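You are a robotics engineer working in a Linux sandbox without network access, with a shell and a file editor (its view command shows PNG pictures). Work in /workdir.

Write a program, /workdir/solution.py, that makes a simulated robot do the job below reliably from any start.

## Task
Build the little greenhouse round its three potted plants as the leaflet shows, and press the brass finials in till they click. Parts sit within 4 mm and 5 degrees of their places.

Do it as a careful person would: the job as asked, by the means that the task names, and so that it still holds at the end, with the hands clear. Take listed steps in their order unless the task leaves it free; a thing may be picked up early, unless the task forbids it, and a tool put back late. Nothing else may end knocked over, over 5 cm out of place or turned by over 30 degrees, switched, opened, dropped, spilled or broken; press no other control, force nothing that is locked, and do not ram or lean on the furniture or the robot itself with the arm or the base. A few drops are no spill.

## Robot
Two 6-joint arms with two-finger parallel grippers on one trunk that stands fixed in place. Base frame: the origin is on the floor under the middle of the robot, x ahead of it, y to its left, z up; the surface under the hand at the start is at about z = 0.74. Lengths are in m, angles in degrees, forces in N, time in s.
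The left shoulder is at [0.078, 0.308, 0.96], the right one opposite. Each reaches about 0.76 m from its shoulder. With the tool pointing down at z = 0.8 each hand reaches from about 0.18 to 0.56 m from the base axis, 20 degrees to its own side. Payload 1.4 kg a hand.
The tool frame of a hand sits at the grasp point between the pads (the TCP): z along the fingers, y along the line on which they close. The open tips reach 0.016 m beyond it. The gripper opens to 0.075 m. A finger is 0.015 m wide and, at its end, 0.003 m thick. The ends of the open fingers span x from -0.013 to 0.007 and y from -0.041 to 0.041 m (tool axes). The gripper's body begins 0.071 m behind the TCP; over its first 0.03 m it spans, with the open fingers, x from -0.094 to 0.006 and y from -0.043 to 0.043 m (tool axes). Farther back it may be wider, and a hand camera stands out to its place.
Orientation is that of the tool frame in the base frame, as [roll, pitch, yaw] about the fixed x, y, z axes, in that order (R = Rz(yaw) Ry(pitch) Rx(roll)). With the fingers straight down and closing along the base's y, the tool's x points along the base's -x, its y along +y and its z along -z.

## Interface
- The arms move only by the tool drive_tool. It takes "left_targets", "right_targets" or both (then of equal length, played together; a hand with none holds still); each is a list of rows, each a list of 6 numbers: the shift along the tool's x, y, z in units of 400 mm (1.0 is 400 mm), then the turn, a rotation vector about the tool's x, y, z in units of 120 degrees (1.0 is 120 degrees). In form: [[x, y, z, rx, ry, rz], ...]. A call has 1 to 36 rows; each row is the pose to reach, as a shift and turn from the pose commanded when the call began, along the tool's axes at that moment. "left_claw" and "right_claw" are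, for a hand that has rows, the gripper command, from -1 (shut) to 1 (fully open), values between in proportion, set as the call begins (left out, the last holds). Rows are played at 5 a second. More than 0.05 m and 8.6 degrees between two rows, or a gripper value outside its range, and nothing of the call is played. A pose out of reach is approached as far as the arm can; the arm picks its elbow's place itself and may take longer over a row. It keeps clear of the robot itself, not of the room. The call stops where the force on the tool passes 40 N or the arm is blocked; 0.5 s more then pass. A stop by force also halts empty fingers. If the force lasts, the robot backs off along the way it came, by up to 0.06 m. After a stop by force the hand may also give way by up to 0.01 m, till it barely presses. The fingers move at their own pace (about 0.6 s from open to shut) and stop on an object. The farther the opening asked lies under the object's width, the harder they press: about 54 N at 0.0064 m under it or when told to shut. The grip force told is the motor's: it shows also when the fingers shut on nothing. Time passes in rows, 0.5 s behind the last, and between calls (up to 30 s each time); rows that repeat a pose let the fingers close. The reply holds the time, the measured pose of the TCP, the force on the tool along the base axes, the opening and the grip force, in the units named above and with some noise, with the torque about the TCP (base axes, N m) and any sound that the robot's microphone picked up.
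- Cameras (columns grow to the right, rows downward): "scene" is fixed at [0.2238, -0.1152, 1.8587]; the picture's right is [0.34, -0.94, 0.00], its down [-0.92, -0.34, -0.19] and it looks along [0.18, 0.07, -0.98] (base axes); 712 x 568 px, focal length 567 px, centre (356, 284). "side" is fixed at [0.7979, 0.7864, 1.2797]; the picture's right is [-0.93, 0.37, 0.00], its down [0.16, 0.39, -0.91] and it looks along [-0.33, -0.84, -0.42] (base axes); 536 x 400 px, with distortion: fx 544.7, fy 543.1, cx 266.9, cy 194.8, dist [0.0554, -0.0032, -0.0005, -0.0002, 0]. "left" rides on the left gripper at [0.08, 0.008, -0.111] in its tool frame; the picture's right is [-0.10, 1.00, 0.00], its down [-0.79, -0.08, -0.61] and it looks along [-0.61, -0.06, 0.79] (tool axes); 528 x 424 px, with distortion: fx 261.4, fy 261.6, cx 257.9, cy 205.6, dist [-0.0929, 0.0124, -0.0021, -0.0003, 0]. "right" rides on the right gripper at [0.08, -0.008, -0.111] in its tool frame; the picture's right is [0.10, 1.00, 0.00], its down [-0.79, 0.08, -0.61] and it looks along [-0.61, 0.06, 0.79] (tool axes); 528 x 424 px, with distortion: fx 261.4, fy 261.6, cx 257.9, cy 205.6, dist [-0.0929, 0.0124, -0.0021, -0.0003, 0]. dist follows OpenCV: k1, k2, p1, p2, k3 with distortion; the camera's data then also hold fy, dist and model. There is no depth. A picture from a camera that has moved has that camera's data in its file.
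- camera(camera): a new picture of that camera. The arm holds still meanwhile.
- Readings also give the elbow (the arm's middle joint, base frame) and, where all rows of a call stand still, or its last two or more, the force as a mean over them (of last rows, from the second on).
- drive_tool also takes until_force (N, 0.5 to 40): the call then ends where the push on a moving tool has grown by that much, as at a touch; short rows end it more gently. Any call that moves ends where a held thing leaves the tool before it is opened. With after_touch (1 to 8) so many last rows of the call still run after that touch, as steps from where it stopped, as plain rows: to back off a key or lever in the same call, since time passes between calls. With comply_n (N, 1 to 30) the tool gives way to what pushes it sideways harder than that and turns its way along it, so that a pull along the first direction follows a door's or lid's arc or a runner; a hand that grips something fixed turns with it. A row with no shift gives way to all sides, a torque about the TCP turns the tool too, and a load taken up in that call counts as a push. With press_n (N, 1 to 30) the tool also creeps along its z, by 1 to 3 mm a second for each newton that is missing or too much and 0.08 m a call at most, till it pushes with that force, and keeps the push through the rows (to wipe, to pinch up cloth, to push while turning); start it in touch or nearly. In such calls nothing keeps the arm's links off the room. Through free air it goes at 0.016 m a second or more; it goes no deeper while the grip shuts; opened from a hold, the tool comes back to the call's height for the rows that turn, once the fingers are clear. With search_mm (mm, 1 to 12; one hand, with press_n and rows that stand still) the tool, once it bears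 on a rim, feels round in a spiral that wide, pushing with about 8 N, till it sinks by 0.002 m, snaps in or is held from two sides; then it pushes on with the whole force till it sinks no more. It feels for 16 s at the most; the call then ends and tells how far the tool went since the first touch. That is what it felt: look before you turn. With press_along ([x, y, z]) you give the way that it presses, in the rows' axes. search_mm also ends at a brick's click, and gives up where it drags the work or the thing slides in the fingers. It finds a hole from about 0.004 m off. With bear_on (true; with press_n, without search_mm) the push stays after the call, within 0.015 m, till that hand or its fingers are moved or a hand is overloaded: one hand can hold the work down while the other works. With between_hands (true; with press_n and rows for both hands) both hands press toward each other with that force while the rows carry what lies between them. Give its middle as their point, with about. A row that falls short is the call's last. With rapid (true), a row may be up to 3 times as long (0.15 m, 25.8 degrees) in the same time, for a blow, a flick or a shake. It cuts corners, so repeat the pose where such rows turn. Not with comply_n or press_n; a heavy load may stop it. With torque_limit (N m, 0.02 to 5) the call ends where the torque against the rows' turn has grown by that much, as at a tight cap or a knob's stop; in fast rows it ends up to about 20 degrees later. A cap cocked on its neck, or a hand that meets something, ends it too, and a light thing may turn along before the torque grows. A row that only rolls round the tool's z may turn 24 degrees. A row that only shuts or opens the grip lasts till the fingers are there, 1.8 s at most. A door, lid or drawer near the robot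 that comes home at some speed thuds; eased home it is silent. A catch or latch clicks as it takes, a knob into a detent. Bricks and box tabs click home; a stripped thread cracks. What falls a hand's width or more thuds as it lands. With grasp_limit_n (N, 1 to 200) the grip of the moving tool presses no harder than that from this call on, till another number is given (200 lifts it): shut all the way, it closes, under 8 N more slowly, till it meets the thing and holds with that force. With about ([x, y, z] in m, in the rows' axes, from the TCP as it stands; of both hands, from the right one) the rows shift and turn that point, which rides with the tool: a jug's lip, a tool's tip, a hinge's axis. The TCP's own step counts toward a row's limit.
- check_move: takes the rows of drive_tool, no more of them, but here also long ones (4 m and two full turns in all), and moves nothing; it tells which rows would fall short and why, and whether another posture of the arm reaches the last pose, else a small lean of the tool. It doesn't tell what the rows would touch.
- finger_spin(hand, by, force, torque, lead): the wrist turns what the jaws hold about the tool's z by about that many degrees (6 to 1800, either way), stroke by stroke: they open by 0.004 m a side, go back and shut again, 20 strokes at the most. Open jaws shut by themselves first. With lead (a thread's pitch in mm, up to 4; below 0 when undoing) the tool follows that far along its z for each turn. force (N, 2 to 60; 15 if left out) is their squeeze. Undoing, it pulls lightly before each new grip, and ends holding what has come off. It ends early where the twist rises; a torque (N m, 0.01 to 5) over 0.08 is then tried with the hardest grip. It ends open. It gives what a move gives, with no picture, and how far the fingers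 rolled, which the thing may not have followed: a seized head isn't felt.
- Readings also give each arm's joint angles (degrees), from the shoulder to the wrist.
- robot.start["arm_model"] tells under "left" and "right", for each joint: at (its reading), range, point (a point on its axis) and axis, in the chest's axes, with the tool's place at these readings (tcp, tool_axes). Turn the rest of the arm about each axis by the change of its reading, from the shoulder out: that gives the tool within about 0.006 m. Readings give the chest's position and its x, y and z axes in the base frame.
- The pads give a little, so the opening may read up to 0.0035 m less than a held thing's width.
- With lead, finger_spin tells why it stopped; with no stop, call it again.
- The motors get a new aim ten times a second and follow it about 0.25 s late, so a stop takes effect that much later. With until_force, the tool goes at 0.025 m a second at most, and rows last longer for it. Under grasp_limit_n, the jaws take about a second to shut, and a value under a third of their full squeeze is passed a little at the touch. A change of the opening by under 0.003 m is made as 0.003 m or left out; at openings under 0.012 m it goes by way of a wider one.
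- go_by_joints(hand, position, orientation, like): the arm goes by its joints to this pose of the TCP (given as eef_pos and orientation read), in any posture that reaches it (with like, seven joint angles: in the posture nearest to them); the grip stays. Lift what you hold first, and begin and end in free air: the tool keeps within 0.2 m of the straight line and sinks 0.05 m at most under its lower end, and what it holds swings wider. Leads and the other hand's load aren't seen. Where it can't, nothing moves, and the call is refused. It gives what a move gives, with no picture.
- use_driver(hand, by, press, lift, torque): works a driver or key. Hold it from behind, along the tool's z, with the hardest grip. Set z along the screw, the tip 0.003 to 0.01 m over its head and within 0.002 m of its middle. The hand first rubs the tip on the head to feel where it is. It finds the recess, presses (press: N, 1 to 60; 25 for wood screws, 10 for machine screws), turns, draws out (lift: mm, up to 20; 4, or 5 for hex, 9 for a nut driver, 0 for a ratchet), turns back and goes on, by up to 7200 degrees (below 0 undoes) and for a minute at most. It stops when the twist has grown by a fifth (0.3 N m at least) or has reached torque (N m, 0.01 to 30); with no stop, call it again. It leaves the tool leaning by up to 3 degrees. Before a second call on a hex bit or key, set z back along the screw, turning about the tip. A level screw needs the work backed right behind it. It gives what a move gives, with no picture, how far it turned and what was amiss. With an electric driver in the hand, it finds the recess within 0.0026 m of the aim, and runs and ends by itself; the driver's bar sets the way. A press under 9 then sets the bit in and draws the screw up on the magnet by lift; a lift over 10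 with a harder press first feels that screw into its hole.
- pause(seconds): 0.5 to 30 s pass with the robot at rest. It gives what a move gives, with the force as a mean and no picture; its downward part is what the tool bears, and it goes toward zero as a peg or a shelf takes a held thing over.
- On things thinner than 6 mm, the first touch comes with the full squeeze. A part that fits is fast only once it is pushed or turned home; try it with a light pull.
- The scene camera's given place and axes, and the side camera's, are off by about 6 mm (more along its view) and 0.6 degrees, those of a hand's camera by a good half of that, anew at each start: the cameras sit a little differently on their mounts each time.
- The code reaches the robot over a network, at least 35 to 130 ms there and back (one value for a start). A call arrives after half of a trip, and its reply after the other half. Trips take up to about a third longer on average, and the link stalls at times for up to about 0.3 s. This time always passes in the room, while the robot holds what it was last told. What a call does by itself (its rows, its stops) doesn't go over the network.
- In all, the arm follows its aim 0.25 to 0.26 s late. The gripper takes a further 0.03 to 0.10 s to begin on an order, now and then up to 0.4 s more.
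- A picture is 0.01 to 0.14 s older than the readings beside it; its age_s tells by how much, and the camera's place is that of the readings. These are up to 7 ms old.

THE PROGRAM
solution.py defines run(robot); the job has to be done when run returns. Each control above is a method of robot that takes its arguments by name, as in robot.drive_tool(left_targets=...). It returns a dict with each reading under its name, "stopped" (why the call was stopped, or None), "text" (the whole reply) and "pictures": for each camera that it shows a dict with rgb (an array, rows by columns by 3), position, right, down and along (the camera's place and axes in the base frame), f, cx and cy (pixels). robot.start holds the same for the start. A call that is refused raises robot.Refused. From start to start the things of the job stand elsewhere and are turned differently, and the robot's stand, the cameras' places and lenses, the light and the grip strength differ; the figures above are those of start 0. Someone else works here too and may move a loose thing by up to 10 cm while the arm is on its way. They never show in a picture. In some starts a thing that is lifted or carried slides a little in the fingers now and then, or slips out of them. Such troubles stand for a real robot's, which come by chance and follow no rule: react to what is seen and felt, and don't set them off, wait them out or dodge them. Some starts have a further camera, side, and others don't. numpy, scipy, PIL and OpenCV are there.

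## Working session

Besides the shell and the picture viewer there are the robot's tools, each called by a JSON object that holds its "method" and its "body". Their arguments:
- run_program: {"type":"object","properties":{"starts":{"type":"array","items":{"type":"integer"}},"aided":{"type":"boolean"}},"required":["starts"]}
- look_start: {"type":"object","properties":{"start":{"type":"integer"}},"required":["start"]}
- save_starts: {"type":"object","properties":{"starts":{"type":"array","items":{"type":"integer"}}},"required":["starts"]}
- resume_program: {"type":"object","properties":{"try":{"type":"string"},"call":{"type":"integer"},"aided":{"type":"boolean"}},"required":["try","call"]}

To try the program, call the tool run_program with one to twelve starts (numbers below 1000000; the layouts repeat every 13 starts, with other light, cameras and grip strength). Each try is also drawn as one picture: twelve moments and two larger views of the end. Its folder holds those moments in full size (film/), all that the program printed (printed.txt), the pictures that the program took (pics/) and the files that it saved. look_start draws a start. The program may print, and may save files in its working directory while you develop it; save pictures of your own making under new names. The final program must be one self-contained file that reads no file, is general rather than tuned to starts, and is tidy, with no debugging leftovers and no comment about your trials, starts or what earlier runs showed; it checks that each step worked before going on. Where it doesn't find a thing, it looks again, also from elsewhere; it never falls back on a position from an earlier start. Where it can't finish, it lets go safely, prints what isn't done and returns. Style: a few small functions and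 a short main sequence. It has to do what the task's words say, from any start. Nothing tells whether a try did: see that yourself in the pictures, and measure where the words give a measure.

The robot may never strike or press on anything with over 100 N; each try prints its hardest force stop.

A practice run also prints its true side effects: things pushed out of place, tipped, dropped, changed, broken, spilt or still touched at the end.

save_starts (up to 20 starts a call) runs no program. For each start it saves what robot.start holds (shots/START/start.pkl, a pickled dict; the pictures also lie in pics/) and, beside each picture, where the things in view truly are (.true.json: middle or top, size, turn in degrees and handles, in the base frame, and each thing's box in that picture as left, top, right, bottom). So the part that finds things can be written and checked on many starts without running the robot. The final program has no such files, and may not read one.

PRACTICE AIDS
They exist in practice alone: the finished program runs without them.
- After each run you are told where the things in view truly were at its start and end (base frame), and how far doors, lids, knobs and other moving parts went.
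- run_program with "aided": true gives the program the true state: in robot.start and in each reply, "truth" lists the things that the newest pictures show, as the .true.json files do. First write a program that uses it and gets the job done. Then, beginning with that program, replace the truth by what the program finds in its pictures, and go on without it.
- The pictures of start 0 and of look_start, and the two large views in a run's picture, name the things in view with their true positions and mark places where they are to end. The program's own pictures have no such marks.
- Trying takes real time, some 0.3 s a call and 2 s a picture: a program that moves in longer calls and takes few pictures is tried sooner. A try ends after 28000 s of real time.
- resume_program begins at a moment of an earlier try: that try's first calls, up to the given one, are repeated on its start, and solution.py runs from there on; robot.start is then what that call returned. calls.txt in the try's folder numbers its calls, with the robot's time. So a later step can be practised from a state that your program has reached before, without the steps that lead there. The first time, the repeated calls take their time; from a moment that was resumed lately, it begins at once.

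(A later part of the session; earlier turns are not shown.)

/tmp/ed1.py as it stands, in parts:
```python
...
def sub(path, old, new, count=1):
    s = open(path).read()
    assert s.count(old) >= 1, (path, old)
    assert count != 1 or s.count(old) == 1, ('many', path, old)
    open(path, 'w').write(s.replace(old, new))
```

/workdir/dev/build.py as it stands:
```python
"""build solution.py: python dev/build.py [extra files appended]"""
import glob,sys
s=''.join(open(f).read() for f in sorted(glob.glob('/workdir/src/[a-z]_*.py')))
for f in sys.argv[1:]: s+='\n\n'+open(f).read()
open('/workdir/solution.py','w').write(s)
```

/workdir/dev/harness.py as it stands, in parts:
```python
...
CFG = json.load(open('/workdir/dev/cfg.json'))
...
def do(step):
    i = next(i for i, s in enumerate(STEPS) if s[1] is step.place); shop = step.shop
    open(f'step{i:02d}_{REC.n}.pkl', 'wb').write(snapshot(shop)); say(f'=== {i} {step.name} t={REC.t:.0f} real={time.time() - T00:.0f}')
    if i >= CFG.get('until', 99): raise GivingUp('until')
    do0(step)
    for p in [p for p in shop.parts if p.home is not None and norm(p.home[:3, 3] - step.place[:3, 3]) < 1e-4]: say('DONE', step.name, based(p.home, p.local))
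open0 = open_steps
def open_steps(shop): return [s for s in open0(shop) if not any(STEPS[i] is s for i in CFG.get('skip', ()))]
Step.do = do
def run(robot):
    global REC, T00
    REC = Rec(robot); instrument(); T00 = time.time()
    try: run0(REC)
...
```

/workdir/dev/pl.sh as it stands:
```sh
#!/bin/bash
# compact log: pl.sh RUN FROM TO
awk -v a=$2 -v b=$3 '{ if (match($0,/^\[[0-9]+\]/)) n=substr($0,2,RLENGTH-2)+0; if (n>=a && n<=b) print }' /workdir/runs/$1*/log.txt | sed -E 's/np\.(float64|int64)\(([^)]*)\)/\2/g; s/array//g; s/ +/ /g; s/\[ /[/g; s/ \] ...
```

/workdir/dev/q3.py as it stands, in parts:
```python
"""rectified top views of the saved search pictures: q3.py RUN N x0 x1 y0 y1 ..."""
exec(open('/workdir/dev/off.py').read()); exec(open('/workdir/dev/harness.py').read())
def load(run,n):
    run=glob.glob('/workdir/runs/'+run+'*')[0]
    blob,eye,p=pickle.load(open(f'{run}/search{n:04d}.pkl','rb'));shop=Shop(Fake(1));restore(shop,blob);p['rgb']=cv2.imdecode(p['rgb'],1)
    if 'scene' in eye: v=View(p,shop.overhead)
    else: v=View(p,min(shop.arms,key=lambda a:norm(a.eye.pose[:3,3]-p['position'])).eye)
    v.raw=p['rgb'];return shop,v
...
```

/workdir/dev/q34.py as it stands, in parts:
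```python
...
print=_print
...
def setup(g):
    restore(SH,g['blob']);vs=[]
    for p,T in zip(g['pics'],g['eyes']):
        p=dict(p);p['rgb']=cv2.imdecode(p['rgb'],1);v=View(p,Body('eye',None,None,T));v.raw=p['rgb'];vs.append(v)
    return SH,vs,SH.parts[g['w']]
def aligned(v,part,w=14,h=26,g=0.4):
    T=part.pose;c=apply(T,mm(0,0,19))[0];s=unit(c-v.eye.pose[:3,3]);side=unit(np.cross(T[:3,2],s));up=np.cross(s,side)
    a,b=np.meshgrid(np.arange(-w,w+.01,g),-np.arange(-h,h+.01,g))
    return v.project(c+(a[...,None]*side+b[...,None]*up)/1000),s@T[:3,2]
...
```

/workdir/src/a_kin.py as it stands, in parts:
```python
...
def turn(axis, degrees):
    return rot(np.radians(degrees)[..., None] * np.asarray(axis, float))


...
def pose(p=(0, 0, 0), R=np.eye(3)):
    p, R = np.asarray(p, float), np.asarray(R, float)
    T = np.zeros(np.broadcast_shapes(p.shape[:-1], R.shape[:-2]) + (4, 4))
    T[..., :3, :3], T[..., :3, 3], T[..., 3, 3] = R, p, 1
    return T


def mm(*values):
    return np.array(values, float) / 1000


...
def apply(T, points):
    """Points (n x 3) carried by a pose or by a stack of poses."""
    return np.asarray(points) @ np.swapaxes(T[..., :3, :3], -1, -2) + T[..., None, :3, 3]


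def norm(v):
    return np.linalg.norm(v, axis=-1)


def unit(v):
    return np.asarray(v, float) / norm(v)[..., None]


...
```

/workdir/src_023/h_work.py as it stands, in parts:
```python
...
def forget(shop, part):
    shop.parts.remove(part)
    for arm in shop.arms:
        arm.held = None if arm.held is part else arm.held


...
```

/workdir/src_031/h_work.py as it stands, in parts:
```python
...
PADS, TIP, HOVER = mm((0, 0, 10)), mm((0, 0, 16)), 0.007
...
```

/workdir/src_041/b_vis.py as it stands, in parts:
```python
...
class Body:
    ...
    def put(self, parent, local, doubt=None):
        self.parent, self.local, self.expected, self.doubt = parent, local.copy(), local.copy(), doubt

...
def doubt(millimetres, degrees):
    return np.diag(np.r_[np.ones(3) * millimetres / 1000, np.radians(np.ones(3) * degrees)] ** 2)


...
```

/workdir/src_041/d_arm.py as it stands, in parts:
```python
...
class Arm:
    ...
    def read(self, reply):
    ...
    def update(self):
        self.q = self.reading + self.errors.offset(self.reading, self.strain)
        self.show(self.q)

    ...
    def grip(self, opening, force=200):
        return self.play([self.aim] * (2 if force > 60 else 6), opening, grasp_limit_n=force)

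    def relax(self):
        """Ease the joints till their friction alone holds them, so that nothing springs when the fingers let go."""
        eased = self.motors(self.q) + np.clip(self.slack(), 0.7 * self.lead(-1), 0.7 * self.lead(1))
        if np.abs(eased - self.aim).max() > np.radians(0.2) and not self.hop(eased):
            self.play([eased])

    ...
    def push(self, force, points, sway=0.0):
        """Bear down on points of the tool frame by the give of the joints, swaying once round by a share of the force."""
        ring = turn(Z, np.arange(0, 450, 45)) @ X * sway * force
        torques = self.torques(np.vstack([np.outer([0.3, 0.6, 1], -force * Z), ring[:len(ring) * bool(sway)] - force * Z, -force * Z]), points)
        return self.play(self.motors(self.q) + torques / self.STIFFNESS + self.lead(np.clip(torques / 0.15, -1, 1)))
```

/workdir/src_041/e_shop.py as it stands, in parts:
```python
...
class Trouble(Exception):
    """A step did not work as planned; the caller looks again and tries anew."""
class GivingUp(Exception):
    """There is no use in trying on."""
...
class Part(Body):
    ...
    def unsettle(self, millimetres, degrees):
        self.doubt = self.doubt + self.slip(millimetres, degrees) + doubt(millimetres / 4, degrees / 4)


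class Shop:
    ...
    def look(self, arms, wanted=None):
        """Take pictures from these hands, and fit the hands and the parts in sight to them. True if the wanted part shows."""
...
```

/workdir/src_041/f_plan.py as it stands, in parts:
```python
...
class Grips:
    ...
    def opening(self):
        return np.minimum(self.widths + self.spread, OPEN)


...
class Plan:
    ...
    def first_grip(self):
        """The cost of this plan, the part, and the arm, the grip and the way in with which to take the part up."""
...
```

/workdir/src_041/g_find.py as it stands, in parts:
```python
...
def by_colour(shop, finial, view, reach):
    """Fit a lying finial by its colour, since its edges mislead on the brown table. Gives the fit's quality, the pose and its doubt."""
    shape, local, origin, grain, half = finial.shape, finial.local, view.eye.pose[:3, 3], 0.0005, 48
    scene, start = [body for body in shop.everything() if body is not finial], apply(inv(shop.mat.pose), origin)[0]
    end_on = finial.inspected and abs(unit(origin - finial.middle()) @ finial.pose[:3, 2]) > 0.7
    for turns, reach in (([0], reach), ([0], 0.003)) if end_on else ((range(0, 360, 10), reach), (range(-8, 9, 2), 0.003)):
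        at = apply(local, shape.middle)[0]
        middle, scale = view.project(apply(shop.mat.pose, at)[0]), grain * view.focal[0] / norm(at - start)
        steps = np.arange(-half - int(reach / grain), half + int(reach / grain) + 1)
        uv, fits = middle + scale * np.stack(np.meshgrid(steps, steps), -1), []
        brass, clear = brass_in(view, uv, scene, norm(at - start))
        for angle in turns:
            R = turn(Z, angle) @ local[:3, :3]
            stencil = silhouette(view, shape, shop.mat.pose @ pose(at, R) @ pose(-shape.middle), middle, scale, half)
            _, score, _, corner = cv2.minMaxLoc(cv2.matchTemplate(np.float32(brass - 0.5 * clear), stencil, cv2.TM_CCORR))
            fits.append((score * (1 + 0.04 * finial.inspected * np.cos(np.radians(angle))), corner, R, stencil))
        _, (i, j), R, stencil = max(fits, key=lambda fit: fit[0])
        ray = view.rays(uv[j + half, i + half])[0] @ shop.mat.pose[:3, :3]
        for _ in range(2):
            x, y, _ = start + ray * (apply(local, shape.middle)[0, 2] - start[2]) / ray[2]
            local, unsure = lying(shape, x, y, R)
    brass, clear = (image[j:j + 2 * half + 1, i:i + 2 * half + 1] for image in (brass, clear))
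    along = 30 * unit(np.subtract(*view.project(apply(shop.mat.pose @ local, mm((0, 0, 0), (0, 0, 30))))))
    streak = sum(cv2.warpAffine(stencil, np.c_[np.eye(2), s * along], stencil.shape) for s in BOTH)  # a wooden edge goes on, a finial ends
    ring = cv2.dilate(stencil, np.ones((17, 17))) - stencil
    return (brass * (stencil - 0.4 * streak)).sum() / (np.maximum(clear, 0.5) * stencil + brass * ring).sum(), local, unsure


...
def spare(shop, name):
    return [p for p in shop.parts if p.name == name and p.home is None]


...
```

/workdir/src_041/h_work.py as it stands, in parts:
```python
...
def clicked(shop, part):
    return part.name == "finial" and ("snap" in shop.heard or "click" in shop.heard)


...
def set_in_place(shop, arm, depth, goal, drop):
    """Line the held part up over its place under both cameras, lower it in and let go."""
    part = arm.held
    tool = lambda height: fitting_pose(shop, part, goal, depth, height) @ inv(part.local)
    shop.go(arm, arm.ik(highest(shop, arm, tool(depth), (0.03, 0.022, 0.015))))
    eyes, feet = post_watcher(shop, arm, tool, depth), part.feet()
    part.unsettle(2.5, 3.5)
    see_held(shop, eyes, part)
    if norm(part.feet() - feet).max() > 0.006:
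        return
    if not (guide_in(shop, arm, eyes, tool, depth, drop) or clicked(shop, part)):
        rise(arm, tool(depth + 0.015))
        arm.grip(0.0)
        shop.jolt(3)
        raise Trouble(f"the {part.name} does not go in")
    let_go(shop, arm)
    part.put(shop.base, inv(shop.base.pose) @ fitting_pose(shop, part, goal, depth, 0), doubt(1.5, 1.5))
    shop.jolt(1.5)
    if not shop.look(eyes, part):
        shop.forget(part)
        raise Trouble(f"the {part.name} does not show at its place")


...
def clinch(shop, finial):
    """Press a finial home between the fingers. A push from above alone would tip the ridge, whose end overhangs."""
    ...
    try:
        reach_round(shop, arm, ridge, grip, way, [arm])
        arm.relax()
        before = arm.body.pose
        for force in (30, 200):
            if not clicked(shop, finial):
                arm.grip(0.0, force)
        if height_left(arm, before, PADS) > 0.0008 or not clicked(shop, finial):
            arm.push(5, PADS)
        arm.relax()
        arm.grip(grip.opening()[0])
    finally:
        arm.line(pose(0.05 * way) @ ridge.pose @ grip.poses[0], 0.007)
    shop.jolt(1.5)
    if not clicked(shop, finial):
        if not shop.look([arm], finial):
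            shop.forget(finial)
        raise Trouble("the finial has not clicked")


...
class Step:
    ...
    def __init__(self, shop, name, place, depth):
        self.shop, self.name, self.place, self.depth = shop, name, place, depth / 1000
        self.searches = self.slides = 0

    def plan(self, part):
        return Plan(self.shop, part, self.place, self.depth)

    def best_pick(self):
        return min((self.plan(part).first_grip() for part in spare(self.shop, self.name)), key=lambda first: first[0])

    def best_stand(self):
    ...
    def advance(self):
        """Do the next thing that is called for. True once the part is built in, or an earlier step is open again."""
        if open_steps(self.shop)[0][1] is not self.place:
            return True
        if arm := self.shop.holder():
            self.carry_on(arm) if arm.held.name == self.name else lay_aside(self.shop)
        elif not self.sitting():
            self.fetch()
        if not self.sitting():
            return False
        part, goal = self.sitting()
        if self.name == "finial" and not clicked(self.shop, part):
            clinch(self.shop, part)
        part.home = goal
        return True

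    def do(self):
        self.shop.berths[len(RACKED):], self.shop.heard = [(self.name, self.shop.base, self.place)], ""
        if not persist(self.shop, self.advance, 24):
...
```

View /tmp/a.jpg

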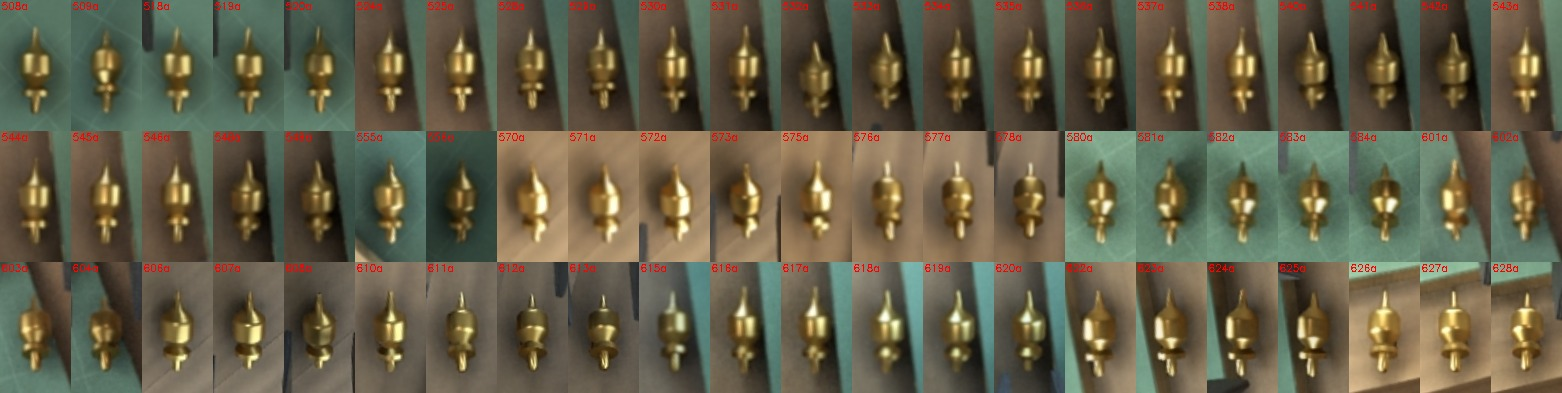

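```bash
cd /workdir; grep -c "not clicked" runs/0{36,37,38,39,40,41}*/log.txt | grep -v ":0"; cat /tmp/ed1.py | head -8
python - <<'E'
exec(open('/tmp/ed1.py').read())
sub('src/g_find.py','''    end_on = finial.inspected and abs(unit(origin - finial.middle()) @ finial.pose[:3, 2]) > 0.7
    for turns, reach in (([0], reach), ([0], 0.003)) if end_on else ((range(0, 360, 10), reach), (range(-8, 9, 2), 0.003)):
''','''    end_on = finial.inspected and abs(unit(origin - finial.middle()) @ finial.pose[:3, 2]) > 0.7
    rounds = [[0]] * 3 if end_on else [range(0, 360, 10), [way + a for way in (0, 180) for a in range(-15, 16, 5)], range(-4, 5, 2)]
    for turns, reach in zip(rounds, (reach, 0.007, 0.002)):
''')
sub('src/g_find.py','''(1 + 0.04 * finial.inspected * np.cos(np.radians(angle)))''','''(1 + 0.025 * finial.inspected * R[:, 2] @ finial.local[:3, 2])''')
sub('src/h_work.py','''    part.unsettle(2.5, 3.5)
    shop.look([arm], part)
    T, middle = spot''','''    part.unsettle(2.5, 3.5)
    part.inspected &= shop.look([arm], part)
    T, middle = spot''')
sub('src/h_work.py','''            arm.push(5, PADS)
        arm.relax()
        arm.grip(grip.opening()[0])
''','''            arm.push(5, PADS)
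        arm.relax()
        gone = arm.opening < grip.widths[0] - 0.008
        arm.grip(grip.opening()[0])
''')
sub('src/h_work.py','''        if not shop.look([arm], finial):
            shop.forget(finial)
        raise Trouble("the finial has not clicked")''','''        if gone:
            shop.forget(finial)
        raise Trouble("the finial has not clicked")''')
sub('src/h_work.py','''        self.searches = self.slides = 0
''','''        self.searches = self.slides = self.presses = 0
''')
sub('src/h_work.py','''        return min((self.plan(part).first_grip() for part in spare(self.shop, self.name)), key=lambda first: first[0])
''','''        """How to take up the part that is easiest to build in. One that sits badly at the place comes first."""
        parts = spare(self.shop, self.name)
        parts = [part for part in parts if part.parent is self.shop.base] or parts
        return min((self.plan(part).first_grip() for part in parts), key=lambda first: first[0])
''')
sub('src/h_work.py','''        if self.name == "finial" and not clicked(self.shop, part):
            clinch(self.shop, part)
''','''        if self.name == "finial" and not clicked(self.shop, part):
            self.presses += 1
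            if self.presses % 4 == 0:
                part.put(self.shop.base, goal @ pose(2 * part.shape.middle, turn(X, 180)), doubt(1.5, 3))
                raise Trouble("the finial seems to stand on its head")
            clinch(self.shop, part)
''')
E
sed -i "s/^WRONG=.*/WRONG={58,212}/" dev/q35.py; timeout 300 python dev/q28.py 041_start62 900 1120; python - <<'E'
import pickle
D=pickle.load(open('/workdir/dev/fin_a.pkl','rb'))+pickle.load(open('/workdir/dev/fin_b.pkl','rb'))
print([(D[i]['run'],D[i]['n']) for i in (58,212,329,377)])
E
```

```text
runs/037_start25/log.txt:2
runs/038_start41/log.txt:1
runs/041_start62/log.txt:8
import re
def sub(path, old, new, count=1):
    s = open(path).read()
    assert s.count(old) >= 1, (path, old)
    assert count != 1 or s.count(old) == 1, ('many', path, old)
    open(path, 'w').write(s.replace(old, new))
953:q47 -146,137 y-2 e-0.5 | 959:q39 -165,31 y-35 e-0.5 | 967:q51 -165,31 y-37 e0.4 | 969:q53 -165,32 y-35 e0.5 | 971:q56 -165,31 y-37 e0.5 | 988:q58 36,-294 y-104 e0.8 | 990:q63 36,-293 y-104 e0.9 | 992:q74 36,-293 y-104 e0.9 | 1007:q48 13,-268 y-116 e0.1 | 1013:q58 13,-266 y-116 e0.8 | 1015:q65 13,-266 y-116 e0.9 | 1017:q70 13,-266 y-116 e0.9 | 1112:q50 -152,137 y179 e0.8 | 1114:q59 -152,137 y179 e0.9 | 1116:q68 -150,137 y179 e0.9
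[('041_start62', 953), ('037_start20', 223), ('039_start56', 50), ('039_start56', 1251)]
```

```bash
cd /workdir; for r in 037_start25 038_start41; do grep -n -B7 -A3 "not clicked" runs/$r/log.txt | grep -v "settle\|blur" | sed -E 's/ +/ /g; s/ sd \[.*//' | cut -c1-150; echo; done
cat > dev/q36.py <<'E'
"""regression of by_colour over all lying looks, from disturbed starts"""
exec(open('/workdir/dev/q34.py').read().split("if sys.argv[0]")[0])
rng=np.random.default_rng(0);bad=[];n=0;t=time.time()
for i,g in enumerate(D):
    if g['where']!='mat' or g['shown']<.27: continue
    shop,(v,*_),part=setup(g)
    if abs(aligned(v,part)[1])>.68: continue
    L=part.local;m=apply(L,mm(0,0,19))[0];part.inspected=False;n+=1
    part.local=pose(m+np.r_[rng.uniform(-.016,.016,2),0],turn(Z,rng.uniform(0,360)))@pose(-m)@L
    q,local,_=by_colour(shop,part,v,0.015)
    a=np.degrees(np.arccos(np.clip(local[:3,2]@L[:3,2],-1,1)));d=norm(apply(local,mm(0,0,19))[0]-m)*1000
    if a>12 or d>2: bad.append(f'{i}:{a:.0f}deg,{d:.0f}mm,q{q:.2f}')
print(n,(time.time()-t)/n,*bad)
E
python dev/q36.py
```

```text
697-[1638] look r [ 0.5 -0.5 0.4 0. -0.1 -0. ] ridge 0.61 [-0.2 0.1 0. -0.1 -0. -0.1]
698-[1640] look r [-0.1 -0.2 -0.7 -0. 0.1 0. ] ridge 0.52 [-0. -0. -0.2 0.1 -0. -0. ]
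699-[1642] look r [ 0.3 -0.1 0.4 0. -0.1 0. ] ridge 0.57 [-0. 0.1 0.1 -0.1 -0. -0.1]
701-[1645] grip 30 op 44.6 [ 0.5 0.8 4.3 0.3 -1. 0.2] q [ 15. 20. 54. -59. 45. -102.]
702-[1646] grip 200 op 44.2 [ 0.1 0.3 1.7 0.2 -0.4 0.2] q [ 15. 20. 54. -59. 45. -102.]
703-[1649] look r [ 0.7 -0.8 -0.3 0. 0. -0.2] finial 0.63 [ 0. 0.1 0.2 -0. 0. -0. ]
704:[1649] A setback: the finial has not clicked.
705-[1649] clinch (([ 0.4, -75.7, 175.3]),)
706-[1654] look r [-2.3 1.6 -1.6 0.1 0.3 0.5] ridge 0.86 [-0. 0.1 -0.2 -0.3 -0. 0. ]
707-[1656] look r [-0. -0.3 -0.1 0. -0.1 -0. ] ridge 0.89 [ 0. 0.1 0. -0.1 -0. 0. ]
708-[1658] look r [-0.2 0. 0.1 0. -0. 0. ] ridge 0.77 [ 0. -0. -0.1 -0.1 -0. 0. ]
710-[1660] grip 30 op 44.6 [ 1.9 0.6 2. 0.5 0.5 -0.4] q [ 8. 26. 42. -51. 44. 78.]
711-[1661] grip 200 op 44.2 [ 0.2 0.1 0.2 0.1 0. -0. ] q [ 8. 26. 42. -51. 44. 78.]
712-[1665] look r [-0.7 1. -0.9 0.1 0.2 0.2] finial 0.81 [ 0.2 0.1 0. -0. 0. 0. ]
713:[1665] A setback: the finial has not clicked.
714-[1665] clinch (([ 0.3, -75.6, 175.5]),)
715-[1668] look r [-0.6 1.5 0.3 0.1 -0. 0.3] ridge 0.77 [ 0. 0.1 0.1 0.1 -0.1 -0. ]
716-[1670] look r [-0.1 0.4 0.2 0. -0. 0.1] ridge 0.78 [ 0. 0. 0.1 0.1 -0.1 -0. ]

559-[1322] look r [ 0. 0. 0.4 0. -0.1 0. ] ridge 0.74 [ 0. -0. -0.1 0. -0.1 0. ]
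562-[1326] grip 30 op 44.4 [ 0.1 0.4 1.4 0.1 -0.3 0.2] q [ -8. 21. 51. -53. 51. 75.]
563-[1327] grip 200 op 44.0 [ 0.1 0.1 0.1 0. -0. 0. ] q [ -8. 21. 51. -53. 51. 75.]
564-[1328] push 5 [-0. -0.3 -1. -0. 0.2 -0.2] F [-0.6 0.9 8.3] op 44.2
565-[1332] look r [-0.1 0.5 0.7 0. -0.1 0.1] finial 0.64 [-0.1 -0.3 -0. 0. -0. -0. ]
566:[1332] A setback: the finial has not clicked.
567-[1332] clinch (([ -1. , -75.1, 174.8]),)
568-[1335] look r [ 1.3 -0.4 2.5 -0. -0.4 -0.1] ridge 0.42 [-0. -0. -0.1 0.1 -0. -0. ]
569-[1337] look r [ 0. -0. -0.2 0. 0. -0. ] ridge 0.55 [ 0. -0. -0. 0.1 0. 0. ]

258 0.09838024220725362 58:180deg,6mm,q0.47 212:178deg,5mm,q0.49 377:173deg,8mm,q0.42 532:1deg,4mm,q0.44 573:51deg,2mm,q0.32
```

```bash
cd /workdir; python - <<'E'
exec(open('/tmp/ed1.py').read())
sub('dev/harness.py','''    if i >= CFG.get('until', 99): raise GivingUp('until')
''','''    if i >= CFG.get('until', 99): raise GivingUp('until')
    if i == CFG.get('flip'):
        CFG['flip'] = None; F = pose(mm(0, 0, 38), turn(X, 180)); colour0, clinch0 = by_colour, clinch
        for p in spare(shop, 'finial'): p.put(p.parent, p.local @ F, p.doubt)
        def colour1(shop, p, view, reach):
            L = p.local; p.local = L @ F; q, local, u = colour0(shop, p, view, reach); p.local = L; return q, local @ F, u
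        def clinch1(*a): globals()['by_colour'] = colour0; return clinch0(*a)
        globals().update(by_colour=colour1, clinch=clinch1)
''')
E
echo '{"flip":16}' > dev/cfg.json; python dev/build.py dev/harness.py; cp -r src src_042
```

```text
(no output)
```

{"method": "run_program", "body": {"starts": [75,61,55,65]}}

```text
start 75: the program ran to its end; ended at 2344 s after 1351 calls; force stops 1, the hardest at 50 N; side effects: none; picture: runs/042_start75/film.png
truly, at the start (base frame, m): small aloe pot middle [0.432, 0.134, 0.778], turned -94.0 degrees; small moss pot middle [0.349, 0.222, 0.778], turned -120.0 degrees; small houseleek pot middle [0.44, 0.0, 0.778], turned -56.0 degrees; corner post middle [0.66, 0.4, 0.816], turned -90.0 degrees; corner post middle [0.6, 0.4, 0.816], turned -90.0 degrees; corner post middle [0.54, 0.4, 0.816], turned -90.0 degrees; corner post middle [0.48, 0.4, 0.816], turned -90.0 degrees; wide pane middle [0.67, 0.26, 0.798], turned -90.0 degrees; narrow pane middle [0.566, 0.26, 0.798], turned -90.0 degrees; wide pane middle [0.618, 0.26, 0.798], turned -90.0 degrees; narrow pane middle [0.514, 0.26, 0.798], turned -90.0 degrees; eaves frame middle [0.625, -0.22, 0.755], turned -90.0 degrees; ridge bar middle [0.477, -0.345, 0.758], turned 6.0 degrees; gable middle [0.455, 0.26, 0.776], turned -90.0 degrees; roof pane middle [0.522, -0.224, 0.758], turned 89.0 degrees; gable middle [0.395, 0.26, 0.776], turned -90.0 degrees
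truly, at the end (base frame, m): small aloe pot middle [0.552, 0.087, 0.799], turned -154.0 degrees; small moss pot middle [0.553, 0.039, 0.799], turned -60.0 degrees; small houseleek pot middle [0.553, -0.01, 0.799], turned -84.0 degrees; corner post middle [0.6, -0.041, 0.82], turned -90.0 degrees; corner post middle [0.507, 0.119, 0.82], turned -90.0 degrees; corner post middle [0.599, 0.119, 0.82], turned 90.0 degrees; corner post middle [0.508, -0.042, 0.82], turned 90.0 degrees; wide pane middle [0.6, 0.039, 0.819], turned -90.0 degrees; narrow pane middle [0.554, -0.041, 0.819], turned 1.0 degrees; wide pane middle [0.508, 0.039, 0.819], turned -90.0 degrees; narrow pane middle [0.553, 0.119, 0.819], turned 0.0 degrees; eaves frame middle [0.554, 0.038, 0.876], turned -90.0 degrees; ridge bar middle [0.555, 0.039, 0.921], turned 90.0 degrees; gable middle [0.554, 0.104, 0.899], turned 0.0 degrees; roof pane middle [0.515, 0.039, 0.916], turned 90.0 degrees; gable middle [0.555, -0.028, 0.899], turned -180.0 degrees
[192] REPLY drive_tool stopped in row 7 (left hand): the force on the tool passed its limit at 50 N (the readings are from after the stop); the comman
[193] A setback: the finial is out of reach.
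[1081] A setback: the finial has not clicked.
[1098] A setback: the finial has not clicked.
[1115] A setback: the finial has not clicked.
[1115] A setback: the finial seems to stand on its head.
[1267] review roof
[1310] review roof
[1328] REPLY drive_tool stopped in row 4 (left hand): the arm was blocked; the commanded pose is now the measured one None
[1330] REPLY drive_tool stopped in row 8 (left hand): the arm was blocked; the commanded pose is now the measured one None
[1332] REPLY drive_tool stopped in row 8 (left hand): the arm was blocked; the commanded pose is now the measured one None
[1334] REPLY drive_tool stopped in row 8 (left hand): the arm was blocked; the commanded pose is now the measured one None
[1336] REPLY drive_tool stopped in row 8 (left hand): the arm was blocked; the commanded pose is now the measured one None
[1338] REPLY drive_tool stopped in row 8 (left hand): the arm was blocked; the commanded pose is now the measured one None
[1340] REPLY drive_tool stopped in row 8 (left hand): the arm was blocked; the commanded pose is now the measured one None
[1342] REPLY drive_tool stopped in row 8 (left hand): the arm was blocked; the commanded pose is now the measured one None
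[1351] The greenhouse is built.
[1351] END t=2342 real=2055 mat [-6.8  3.8  0.2]

start 61: the program ran to its end; ended at 2107 s after 1234 calls; force stops 0; side effects: none; picture: runs/042_start61/film.png
truly, at the start (base frame, m): small aloe pot middle [0.271, 0.096, 0.778], turned -54.0 degrees; small moss pot middle [0.247, -0.067, 0.778], turned -82.0 degrees; small houseleek pot middle [0.443, 0.176, 0.778], turned -101.0 degrees; corner post middle [0.56, 0.4, 0.816], turned -90.0 degrees; corner post middle [0.5, 0.4, 0.816], turned -90.0 degrees; corner post middle [0.44, 0.4, 0.816], turned -90.0 degrees; corner post middle [0.38, 0.4, 0.816], turned -90.0 degrees; wide pane middle [0.57, 0.26, 0.798], turned -90.0 degrees; narrow pane middle [0.466, 0.26, 0.798], turned -90.0 degrees; wide pane middle [0.518, 0.26, 0.798], turned -90.0 degrees; narrow pane middle [0.414, 0.26, 0.798], turned -90.0 degrees; eaves frame middle [0.525, -0.22, 0.755], turned -90.0 degrees; ridge bar middle [0.347, -0.325, 0.758], turned 0.0 degrees; gable middle [0.355, 0.26, 0.776], turned -90.0 degrees; roof pane middle [0.395, -0.19, 0.758], turned -90.0 degrees; gable middle [0.295, 0.26, 0.776], turned -90.0 degrees
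truly, at the end (base frame, m): small aloe pot middle [0.457, 0.087, 0.799], turned -83.0 degrees; small moss pot middle [0.457, 0.04, 0.799], turned -142.0 degrees; small houseleek pot middle [0.458, -0.007, 0.799], turned -54.0 degrees; corner post middle [0.412, 0.12, 0.82], turned 90.0 degrees; corner post middle [0.504, -0.041, 0.82], turned -180.0 degrees; corner post middle [0.504, 0.119, 0.82], turned 90.0 degrees; corner post middle [0.412, -0.04, 0.82], turned 90.0 degrees; wide pane middle [0.504, 0.04, 0.819], turned -90.0 degrees; narrow pane middle [0.458, 0.12, 0.819], turned 180.0 degrees; wide pane middle [0.412, 0.04, 0.819], turned -90.0 degrees; narrow pane middle [0.458, -0.04, 0.819], turned 0.0 degrees; eaves frame middle [0.458, 0.04, 0.876], turned -90.0 degrees; ridge bar middle [0.458, 0.039, 0.921], turned 90.0 degrees; gable middle [0.458, -0.027, 0.899], turned 0.0 degrees; roof pane middle [0.498, 0.039, 0.916], turned -90.0 degrees; gable middle [0.458, 0.106, 0.899], turned 0.0 degrees
[987] A setback: the finial has not clicked.
[1002] A setback: the finial has not clicked.
[1020] A setback: the finial has not clicked.
[1020] A setback: the finial seems to stand on its head.
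[1032] A setback: the finial no longer shows.
[1224] REPLY drive_tool stopped in row 4 (left hand): the arm was blocked; the commanded pose is now the measured one None
[1226] REPLY drive_tool stopped in row 8 (left hand): the arm was blocked; the commanded pose is now the measured one None
[1233] The greenhouse is built.
[1233] END t=2104 real=1867 mat [-1.5  5.   0.3]

start 55: the program ran to its end; ended at 6068 s after 3631 calls; force stops 2, the hardest at 42 N; side effects: none; picture: runs/042_start55/film.png
truly, at the start (base frame, m): small aloe pot middle [0.325, -0.042, 0.769], turned 122.0 degrees; small moss pot middle [0.35, 0.262, 0.778], turned -89.0 degrees; small houseleek pot middle [0.405, -0.034, 0.778], turned 113.0 degrees; corner post middle [0.66, 0.4, 0.816], turned -90.0 degrees; corner post middle [0.6, 0.4, 0.816], turned -90.0 degrees; corner post middle [0.54, 0.4, 0.816], turned -90.0 degrees; corner post middle [0.48, 0.4, 0.816], turned -90.0 degrees; wide pane middle [0.67, 0.26, 0.798], turned -90.0 degrees; narrow pane middle [0.566, 0.26, 0.798], turned -90.0 degrees; wide pane middle [0.618, 0.26, 0.798], turned -90.0 degrees; narrow pane middle [0.514, 0.26, 0.798], turned -90.0 degrees; eaves frame middle [0.637, -0.274, 0.755], turned 3.0 degrees; ridge bar middle [0.42, -0.321, 0.758], turned -3.0 degrees; gable middle [0.455, 0.26, 0.776], turned -90.0 degrees; roof pane middle [0.495, -0.19, 0.758], turned -90.0 degrees; gable middle [0.395, 0.26, 0.776], turned -90.0 degrees
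truly, at the end (base frame, m): small aloe pot middle [0.547, 0.098, 0.799], turned 44.0 degrees; small moss pot middle [0.54, 0.051, 0.799], turned -132.0 degrees; small houseleek pot middle [0.535, 0.002, 0.799], turned 65.0 degrees; corner post middle [0.597, 0.124, 0.82], turned -97.0 degrees; corner post middle [0.578, -0.035, 0.82], turned -97.0 degrees; corner post middle [0.487, -0.025, 0.82], turned -97.0 degrees; corner post middle [0.505, 0.134, 0.82], turned 83.0 degrees; wide pane middle [0.496, 0.055, 0.819], turned -97.0 degrees; narrow pane middle [0.532, -0.03, 0.819], turned -7.0 degrees; wide pane middle [0.587, 0.045, 0.819], turned -97.0 degrees; narrow pane middle [0.551, 0.129, 0.819], turned -6.0 degrees; eaves frame middle [0.542, 0.049, 0.876], turned 83.0 degrees; ridge bar middle [0.38, 0.124, 0.758], turned 81.0 degrees; gable middle [0.534, -0.017, 0.899], turned -7.0 degrees; roof pane middle [0.492, -0.184, 0.758], turned -89.0 degrees; gable middle [0.55, 0.114, 0.899], turned -7.0 degrees
[424] A setback: the fingers have missed the rack.
[514] A setback: the post is not where it was seen.
[996] A setback: the narrow does not go in.
[1027] A setback: the narrow does not go in.
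[1167] A setback: the narrow does not go in.
[1206] A setback: the narrow does not go in.
[1252] A setback: the narrow does not go in.
[1312] A setback: the narrow does not go in.
[1393] A setback: the narrow does not go in.
[1475] A setback: the narrow does not go in.
[1792] REPLY drive_tool stopped in row 2 (left hand): the force on the tool passed its limit at 41 N (the readings are from after the stop); the comma
[1793] A setback: the fingers do not get round the gable.
[1898] A setback: the ridge does not go in.
[1956] REPLY drive_tool stopped in row 2 (left hand): the force on the tool passed its limit at 42 N (the readings are from after the stop); the comma
[1957] A setback: the fingers do not get round the finial.
[1996] A setback: the finial does not show in the hand.
[2024] A setback: the finial does not show at its place.
[2113] A setback: the fingers do not get round the finial.
[2120] A setback: no grip on the finial will do.
[2334] A setback: the ridge no longer shows.
[2354] review ridge
[2456] A setback: no finial is in sight.
[2536] A setback: the ridge does not go in.
[2575] A setback: the ridge does not go in.
[2621] A setback: the ridge does not go in.
[2656] A setback: the ridge does not go in.
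[2703] A setback: the ridge does not go in.
[2749] A setback: the ridge does not go in.
[2795] A setback: the ridge does not go in.
[2841] A setback: the ridge does not go in.
[2953] A setback: the ridge does not go in.
[3045] A setback: the ridge does not go in.
[3128] A setback: the ridge does not go in.
[3232] A setback: the ridge does not go in.
[3376] A setback: the ridge does not go in.
[3415] A setback: the ridge does not go in.
[3498] A setback: the ridge does not go in.
[3576] A setback: the ridge does not go in.
[3576] Stopped: the ridge can't be built in.
[3618] REPLY drive_tool stopped in row 5 (left hand): the arm was blocked; the commanded pose is now the measured one None
[3620] REPLY drive_tool stopped in row 8 (left hand): the arm was blocked; the commanded pose is now the measured one None
[3631] Not built in: ridge, finial, roof, roof.
[3631] END t=6068 real=5947 mat [-6.6  7.8  0.5]

start 65: the program ran to its end; ended at 3977 s after 2329 calls; force stops 0; side effects: none; picture: runs/042_start65/film.png
truly, at the start (base frame, m): small aloe pot middle [0.428, -0.05, 0.778], turned -70.0 degrees; small moss pot middle [0.546, 0.198, 0.778], turned 32.0 degrees; small houseleek pot middle [0.428, -0.193, 0.778], turned -149.0 degrees; corner post middle [0.66, 0.25, 0.816], turned -90.0 degrees; corner post middle [0.6, 0.25, 0.816], turned -90.0 degrees; corner post middle [0.54, 0.25, 0.816], turned -90.0 degrees; corner post middle [0.48, 0.25, 0.816], turned -90.0 degrees; wide pane middle [0.67, 0.11, 0.798], turned -90.0 degrees; narrow pane middle [0.566, 0.11, 0.798], turned -90.0 degrees; wide pane middle [0.618, 0.11, 0.798], turned -90.0 degrees; narrow pane middle [0.514, 0.11, 0.798], turned -90.0 degrees; eaves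 frame middle [0.625, -0.37, 0.755], turned -90.0 degrees; ridge bar middle [0.447, -0.475, 0.758], turned 0.0 degrees; gable middle [0.455, 0.11, 0.776], turned -90.0 degrees; roof pane middle [0.495, -0.34, 0.758], turned -90.0 degrees; gable middle [0.395, 0.11, 0.776], turned -90.0 degrees
truly, at the end (base frame, m): small aloe pot middle [0.554, -0.056, 0.799], turned 7.0 degrees; small moss pot middle [0.555, -0.105, 0.799], turned -26.0 degrees; small houseleek pot middle [0.555, -0.154, 0.799], turned -146.0 degrees; corner post middle [0.509, -0.026, 0.82], turned -179.0 degrees; corner post middle [0.601, -0.024, 0.82], turned 1.0 degrees; corner post middle [0.512, -0.186, 0.82], turned -89.0 degrees; corner post middle [0.603, -0.184, 0.82], turned -179.0 degrees; wide pane middle [0.51, -0.105, 0.819], turned -89.0 degrees; narrow pane middle [0.555, -0.025, 0.819], turned -179.0 degrees; wide pane middle [0.602, -0.103, 0.819], turned -89.0 degrees; narrow pane middle [0.557, -0.184, 0.819], turned -179.0 degrees; eaves frame middle [0.557, -0.105, 0.876], turned -89.0 degrees; ridge bar middle [0.525, -0.457, 0.758], turned 28.0 degrees; gable middle [0.558, -0.172, 0.899], turned -179.0 degrees; roof pane middle [0.496, -0.337, 0.758], turned -89.0 degrees; gable middle [0.556, -0.039, 0.899], turned -179.0 degrees
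w the measured one None
[1239] A setback: the finial does not show at its place.
[1283] A setback: the finial has not clicked.
[1299] REPLY drive_tool None thud, thud
[1300] A setback: the finial has not clicked.
[1305] REPLY drive_tool None thud
[1312] review ridge
[1335] REPLY drive_tool None pop
[1343] A setback: the fingers do not get round the finial.
[1385] A setback: the ridge is not where it was seen.
[1397] A setback: the ridge no longer shows.
[1405] A setback: the ridge no longer shows.
[1422] A setback: the fingers have missed the ridge.
[1521] A setback: the ridge does not go in.
[1575] A setback: the ridge does not go in.
[1644] A setback: the ridge does not go in.
[1709] A setback: the ridge does not go in.
[1759] A setback: the ridge does not go in.
[1796] A setback: the ridge does not go in.
[1920] A setback: the ridge does not go in.
[1956] A setback: the ridge does not go in.
[2015] A setback: the ridge does not go in.
[2069] A setback: the ridge does not go in.
[2141] A setback: the ridge does not go in.
[2209] A setback: the ridge does not go in.
[2274] A setback: the ridge does not go in.
[2284] Stopped: the ridge can't be built in.
[2303] REPLY drive_tool stopped in row 5 (left hand): the arm was blocked; the commanded pose is now the measured one None
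[2305] REPLY drive_tool stopped in row 7 (left hand): the arm was blocked; the commanded pose is now the measured one None
[2307] REPLY drive_tool stopped in row 7 (left hand): the arm was blocked; the commanded pose is now the measured one None
[2309] REPLY drive_tool stopped in row 8 (left hand): the arm was blocked; the commanded pose is now the measured one None
[2311] REPLY drive_tool stopped in row 8 (left hand): the arm was blocked; the commanded pose is now the measured one None
[2313] REPLY drive_tool stopped in row 8 (left hand): the arm was blocked; the commanded pose is now the measured one None
[2315] REPLY drive_tool stopped in row 8 (left hand): the arm was blocked; the commanded pose is now the measured one None
[2317] REPLY drive_tool stopped in row 8 (left hand): the arm was blocked; the commanded pose is now the measured one None
[2319] REPLY drive_tool stopped in row 8 (left hand): the arm was blocked; the commanded pose is now the measured one None
[2321] REPLY drive_tool stopped in row 8 (left hand): the arm was blocked; the commanded pose is now the measured one None
[2327] Not built in: ridge, finial, roof, roof.
[2327] END t=3976 real=3997 mat [-3.   5.2  1.1]
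```

```bash
cd /workdir; sh dev/pl.sh 042_start55 0 1030 | grep -v "settle\|blur\|stroke\|stock\|pick cost" | cut -c1-140 | awk 'NR<=14 || /===|setback|slide|move_mat|BASE|LOST|DONE|refind/' | head -100
```

```text
[8] search scene camera ['eaves', 'ridge', 'roof', 'roof', 'red', 'blue', 'yellow', 'finial', 'finial'] [('eaves', 0.59, [77.0, -309.0, 0.0]
[15] look l [-7.7 -8.3 -1.1] 
[18] look l [1.3 -1.3 -1.3] 
[21] look l [0.7 0.4 0.1] 
[30] look r [-7.7 -7.9 -3.9] 
[33] look r [1.3 -2.2 -4.9] 
[36] look r [-1.8 1. -0.6] 
[38] left offsets [-0.9 -0.8 0.6 1.3 2.1 -1.1] stand [-0.7 -11. -2.2 0 0 -0.1] lag [0.4 1.2 0.9 0.8 1.2 0.9 0.5 1.2 1.1 1. 0.9 0.8]
[38] right offsets [-0.4 0.3 0.3 1.9 -0.7 -1.8] stand [-1.1 -3.2 0.4 0 0 -0.1] lag [0.3 1.6 1.2 1. 0.9 0.9 0.5 1.2 1.4 1.3 0.7 0.7]
[38] === 0 red t=71 real=54
[39] search scene camera ['finial', 'finial'] [('finial', 0.29, [-2.0, 161.0, 6.0]), ('finial', 0.25, [-112.0, 313.0, 6.0])]
[39] peer (['finial', 'finial'], ([-121.9, 326.6]))
[42] look l [-0.6 -0.2 2.5] 
[43] search eye ['finial', 'finial'] [('finial', 0.47, [-111.0, 313.0, 6.0]), ('finial', 0.38, [-4.0, 162.0, 6.0])]
[289] DONE red [-0.9 0.9 -0.2 -0.3 -0.4 0]
[289] === 1 blue t=591 real=428
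[359] DONE blue [0.2 0.5 0.2 -0.2 0.1 0]
[359] === 2 yellow t=730 real=533
[401] DONE yellow [-0.8 -0.1 0.1 0.1 -0.3 0]
[401] === 3 post t=803 real=587
[406] move_mat (([-95.4, -1.3, 0 , 0 , 0 , 9.8]),)
[407] slide ('mat at', ([0., 0., 0]), 'handle left', ([-128. , -22.1, 0]))
[410] look lLOST [0 0 0 0 0 0] 
[412] look lLOST [0 0 0 0 0 0] 
[414] look lLOST [0 0 0 0 0 0] 
[424] A setback: the fingers have missed the rack.
[427] slide ('mat at', ([0., 0., 0]), 'handle left', ([-128. , -22.1, 0]))
[456] refind mat [2.9 6.4 0 0 0 0.8]
[504] DONE post [0 -0.2 0.3 0 0 0]
[504] === 4 post t=973 real=752
[514] A setback: the post is not where it was seen.
[567] DONE post [-0.1 -0.2 0.3 0.2 0 0]
[567] === 5 post t=1087 real=850
[618] DONE post [0 0.1 0.2 -0.2 0.1 -0.1]
[618] === 6 post t=1179 real=930
[667] DONE post [0 0.1 0.2 -0.4 0.1 0]
[667] === 7 wide t=1265 real=1005
[730] refind base [0.6 -0.4 0 0 0 -0.2]
[802] DONE wide [-0.5 0.7 0.5 -0.1 0 -0.1]
[802] === 8 wide t=1476 real=1205
[870] DONE wide [-0.3 -0.4 0.5 -0.1 0.1 0.1]
[870] === 9 narrow t=1591 real=1331
[994] refind base [-2.3 2.2 0 0 0 -2.]
[996] A setback: the narrow does not go in.
[1027] A setback: the narrow does not go in.
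```

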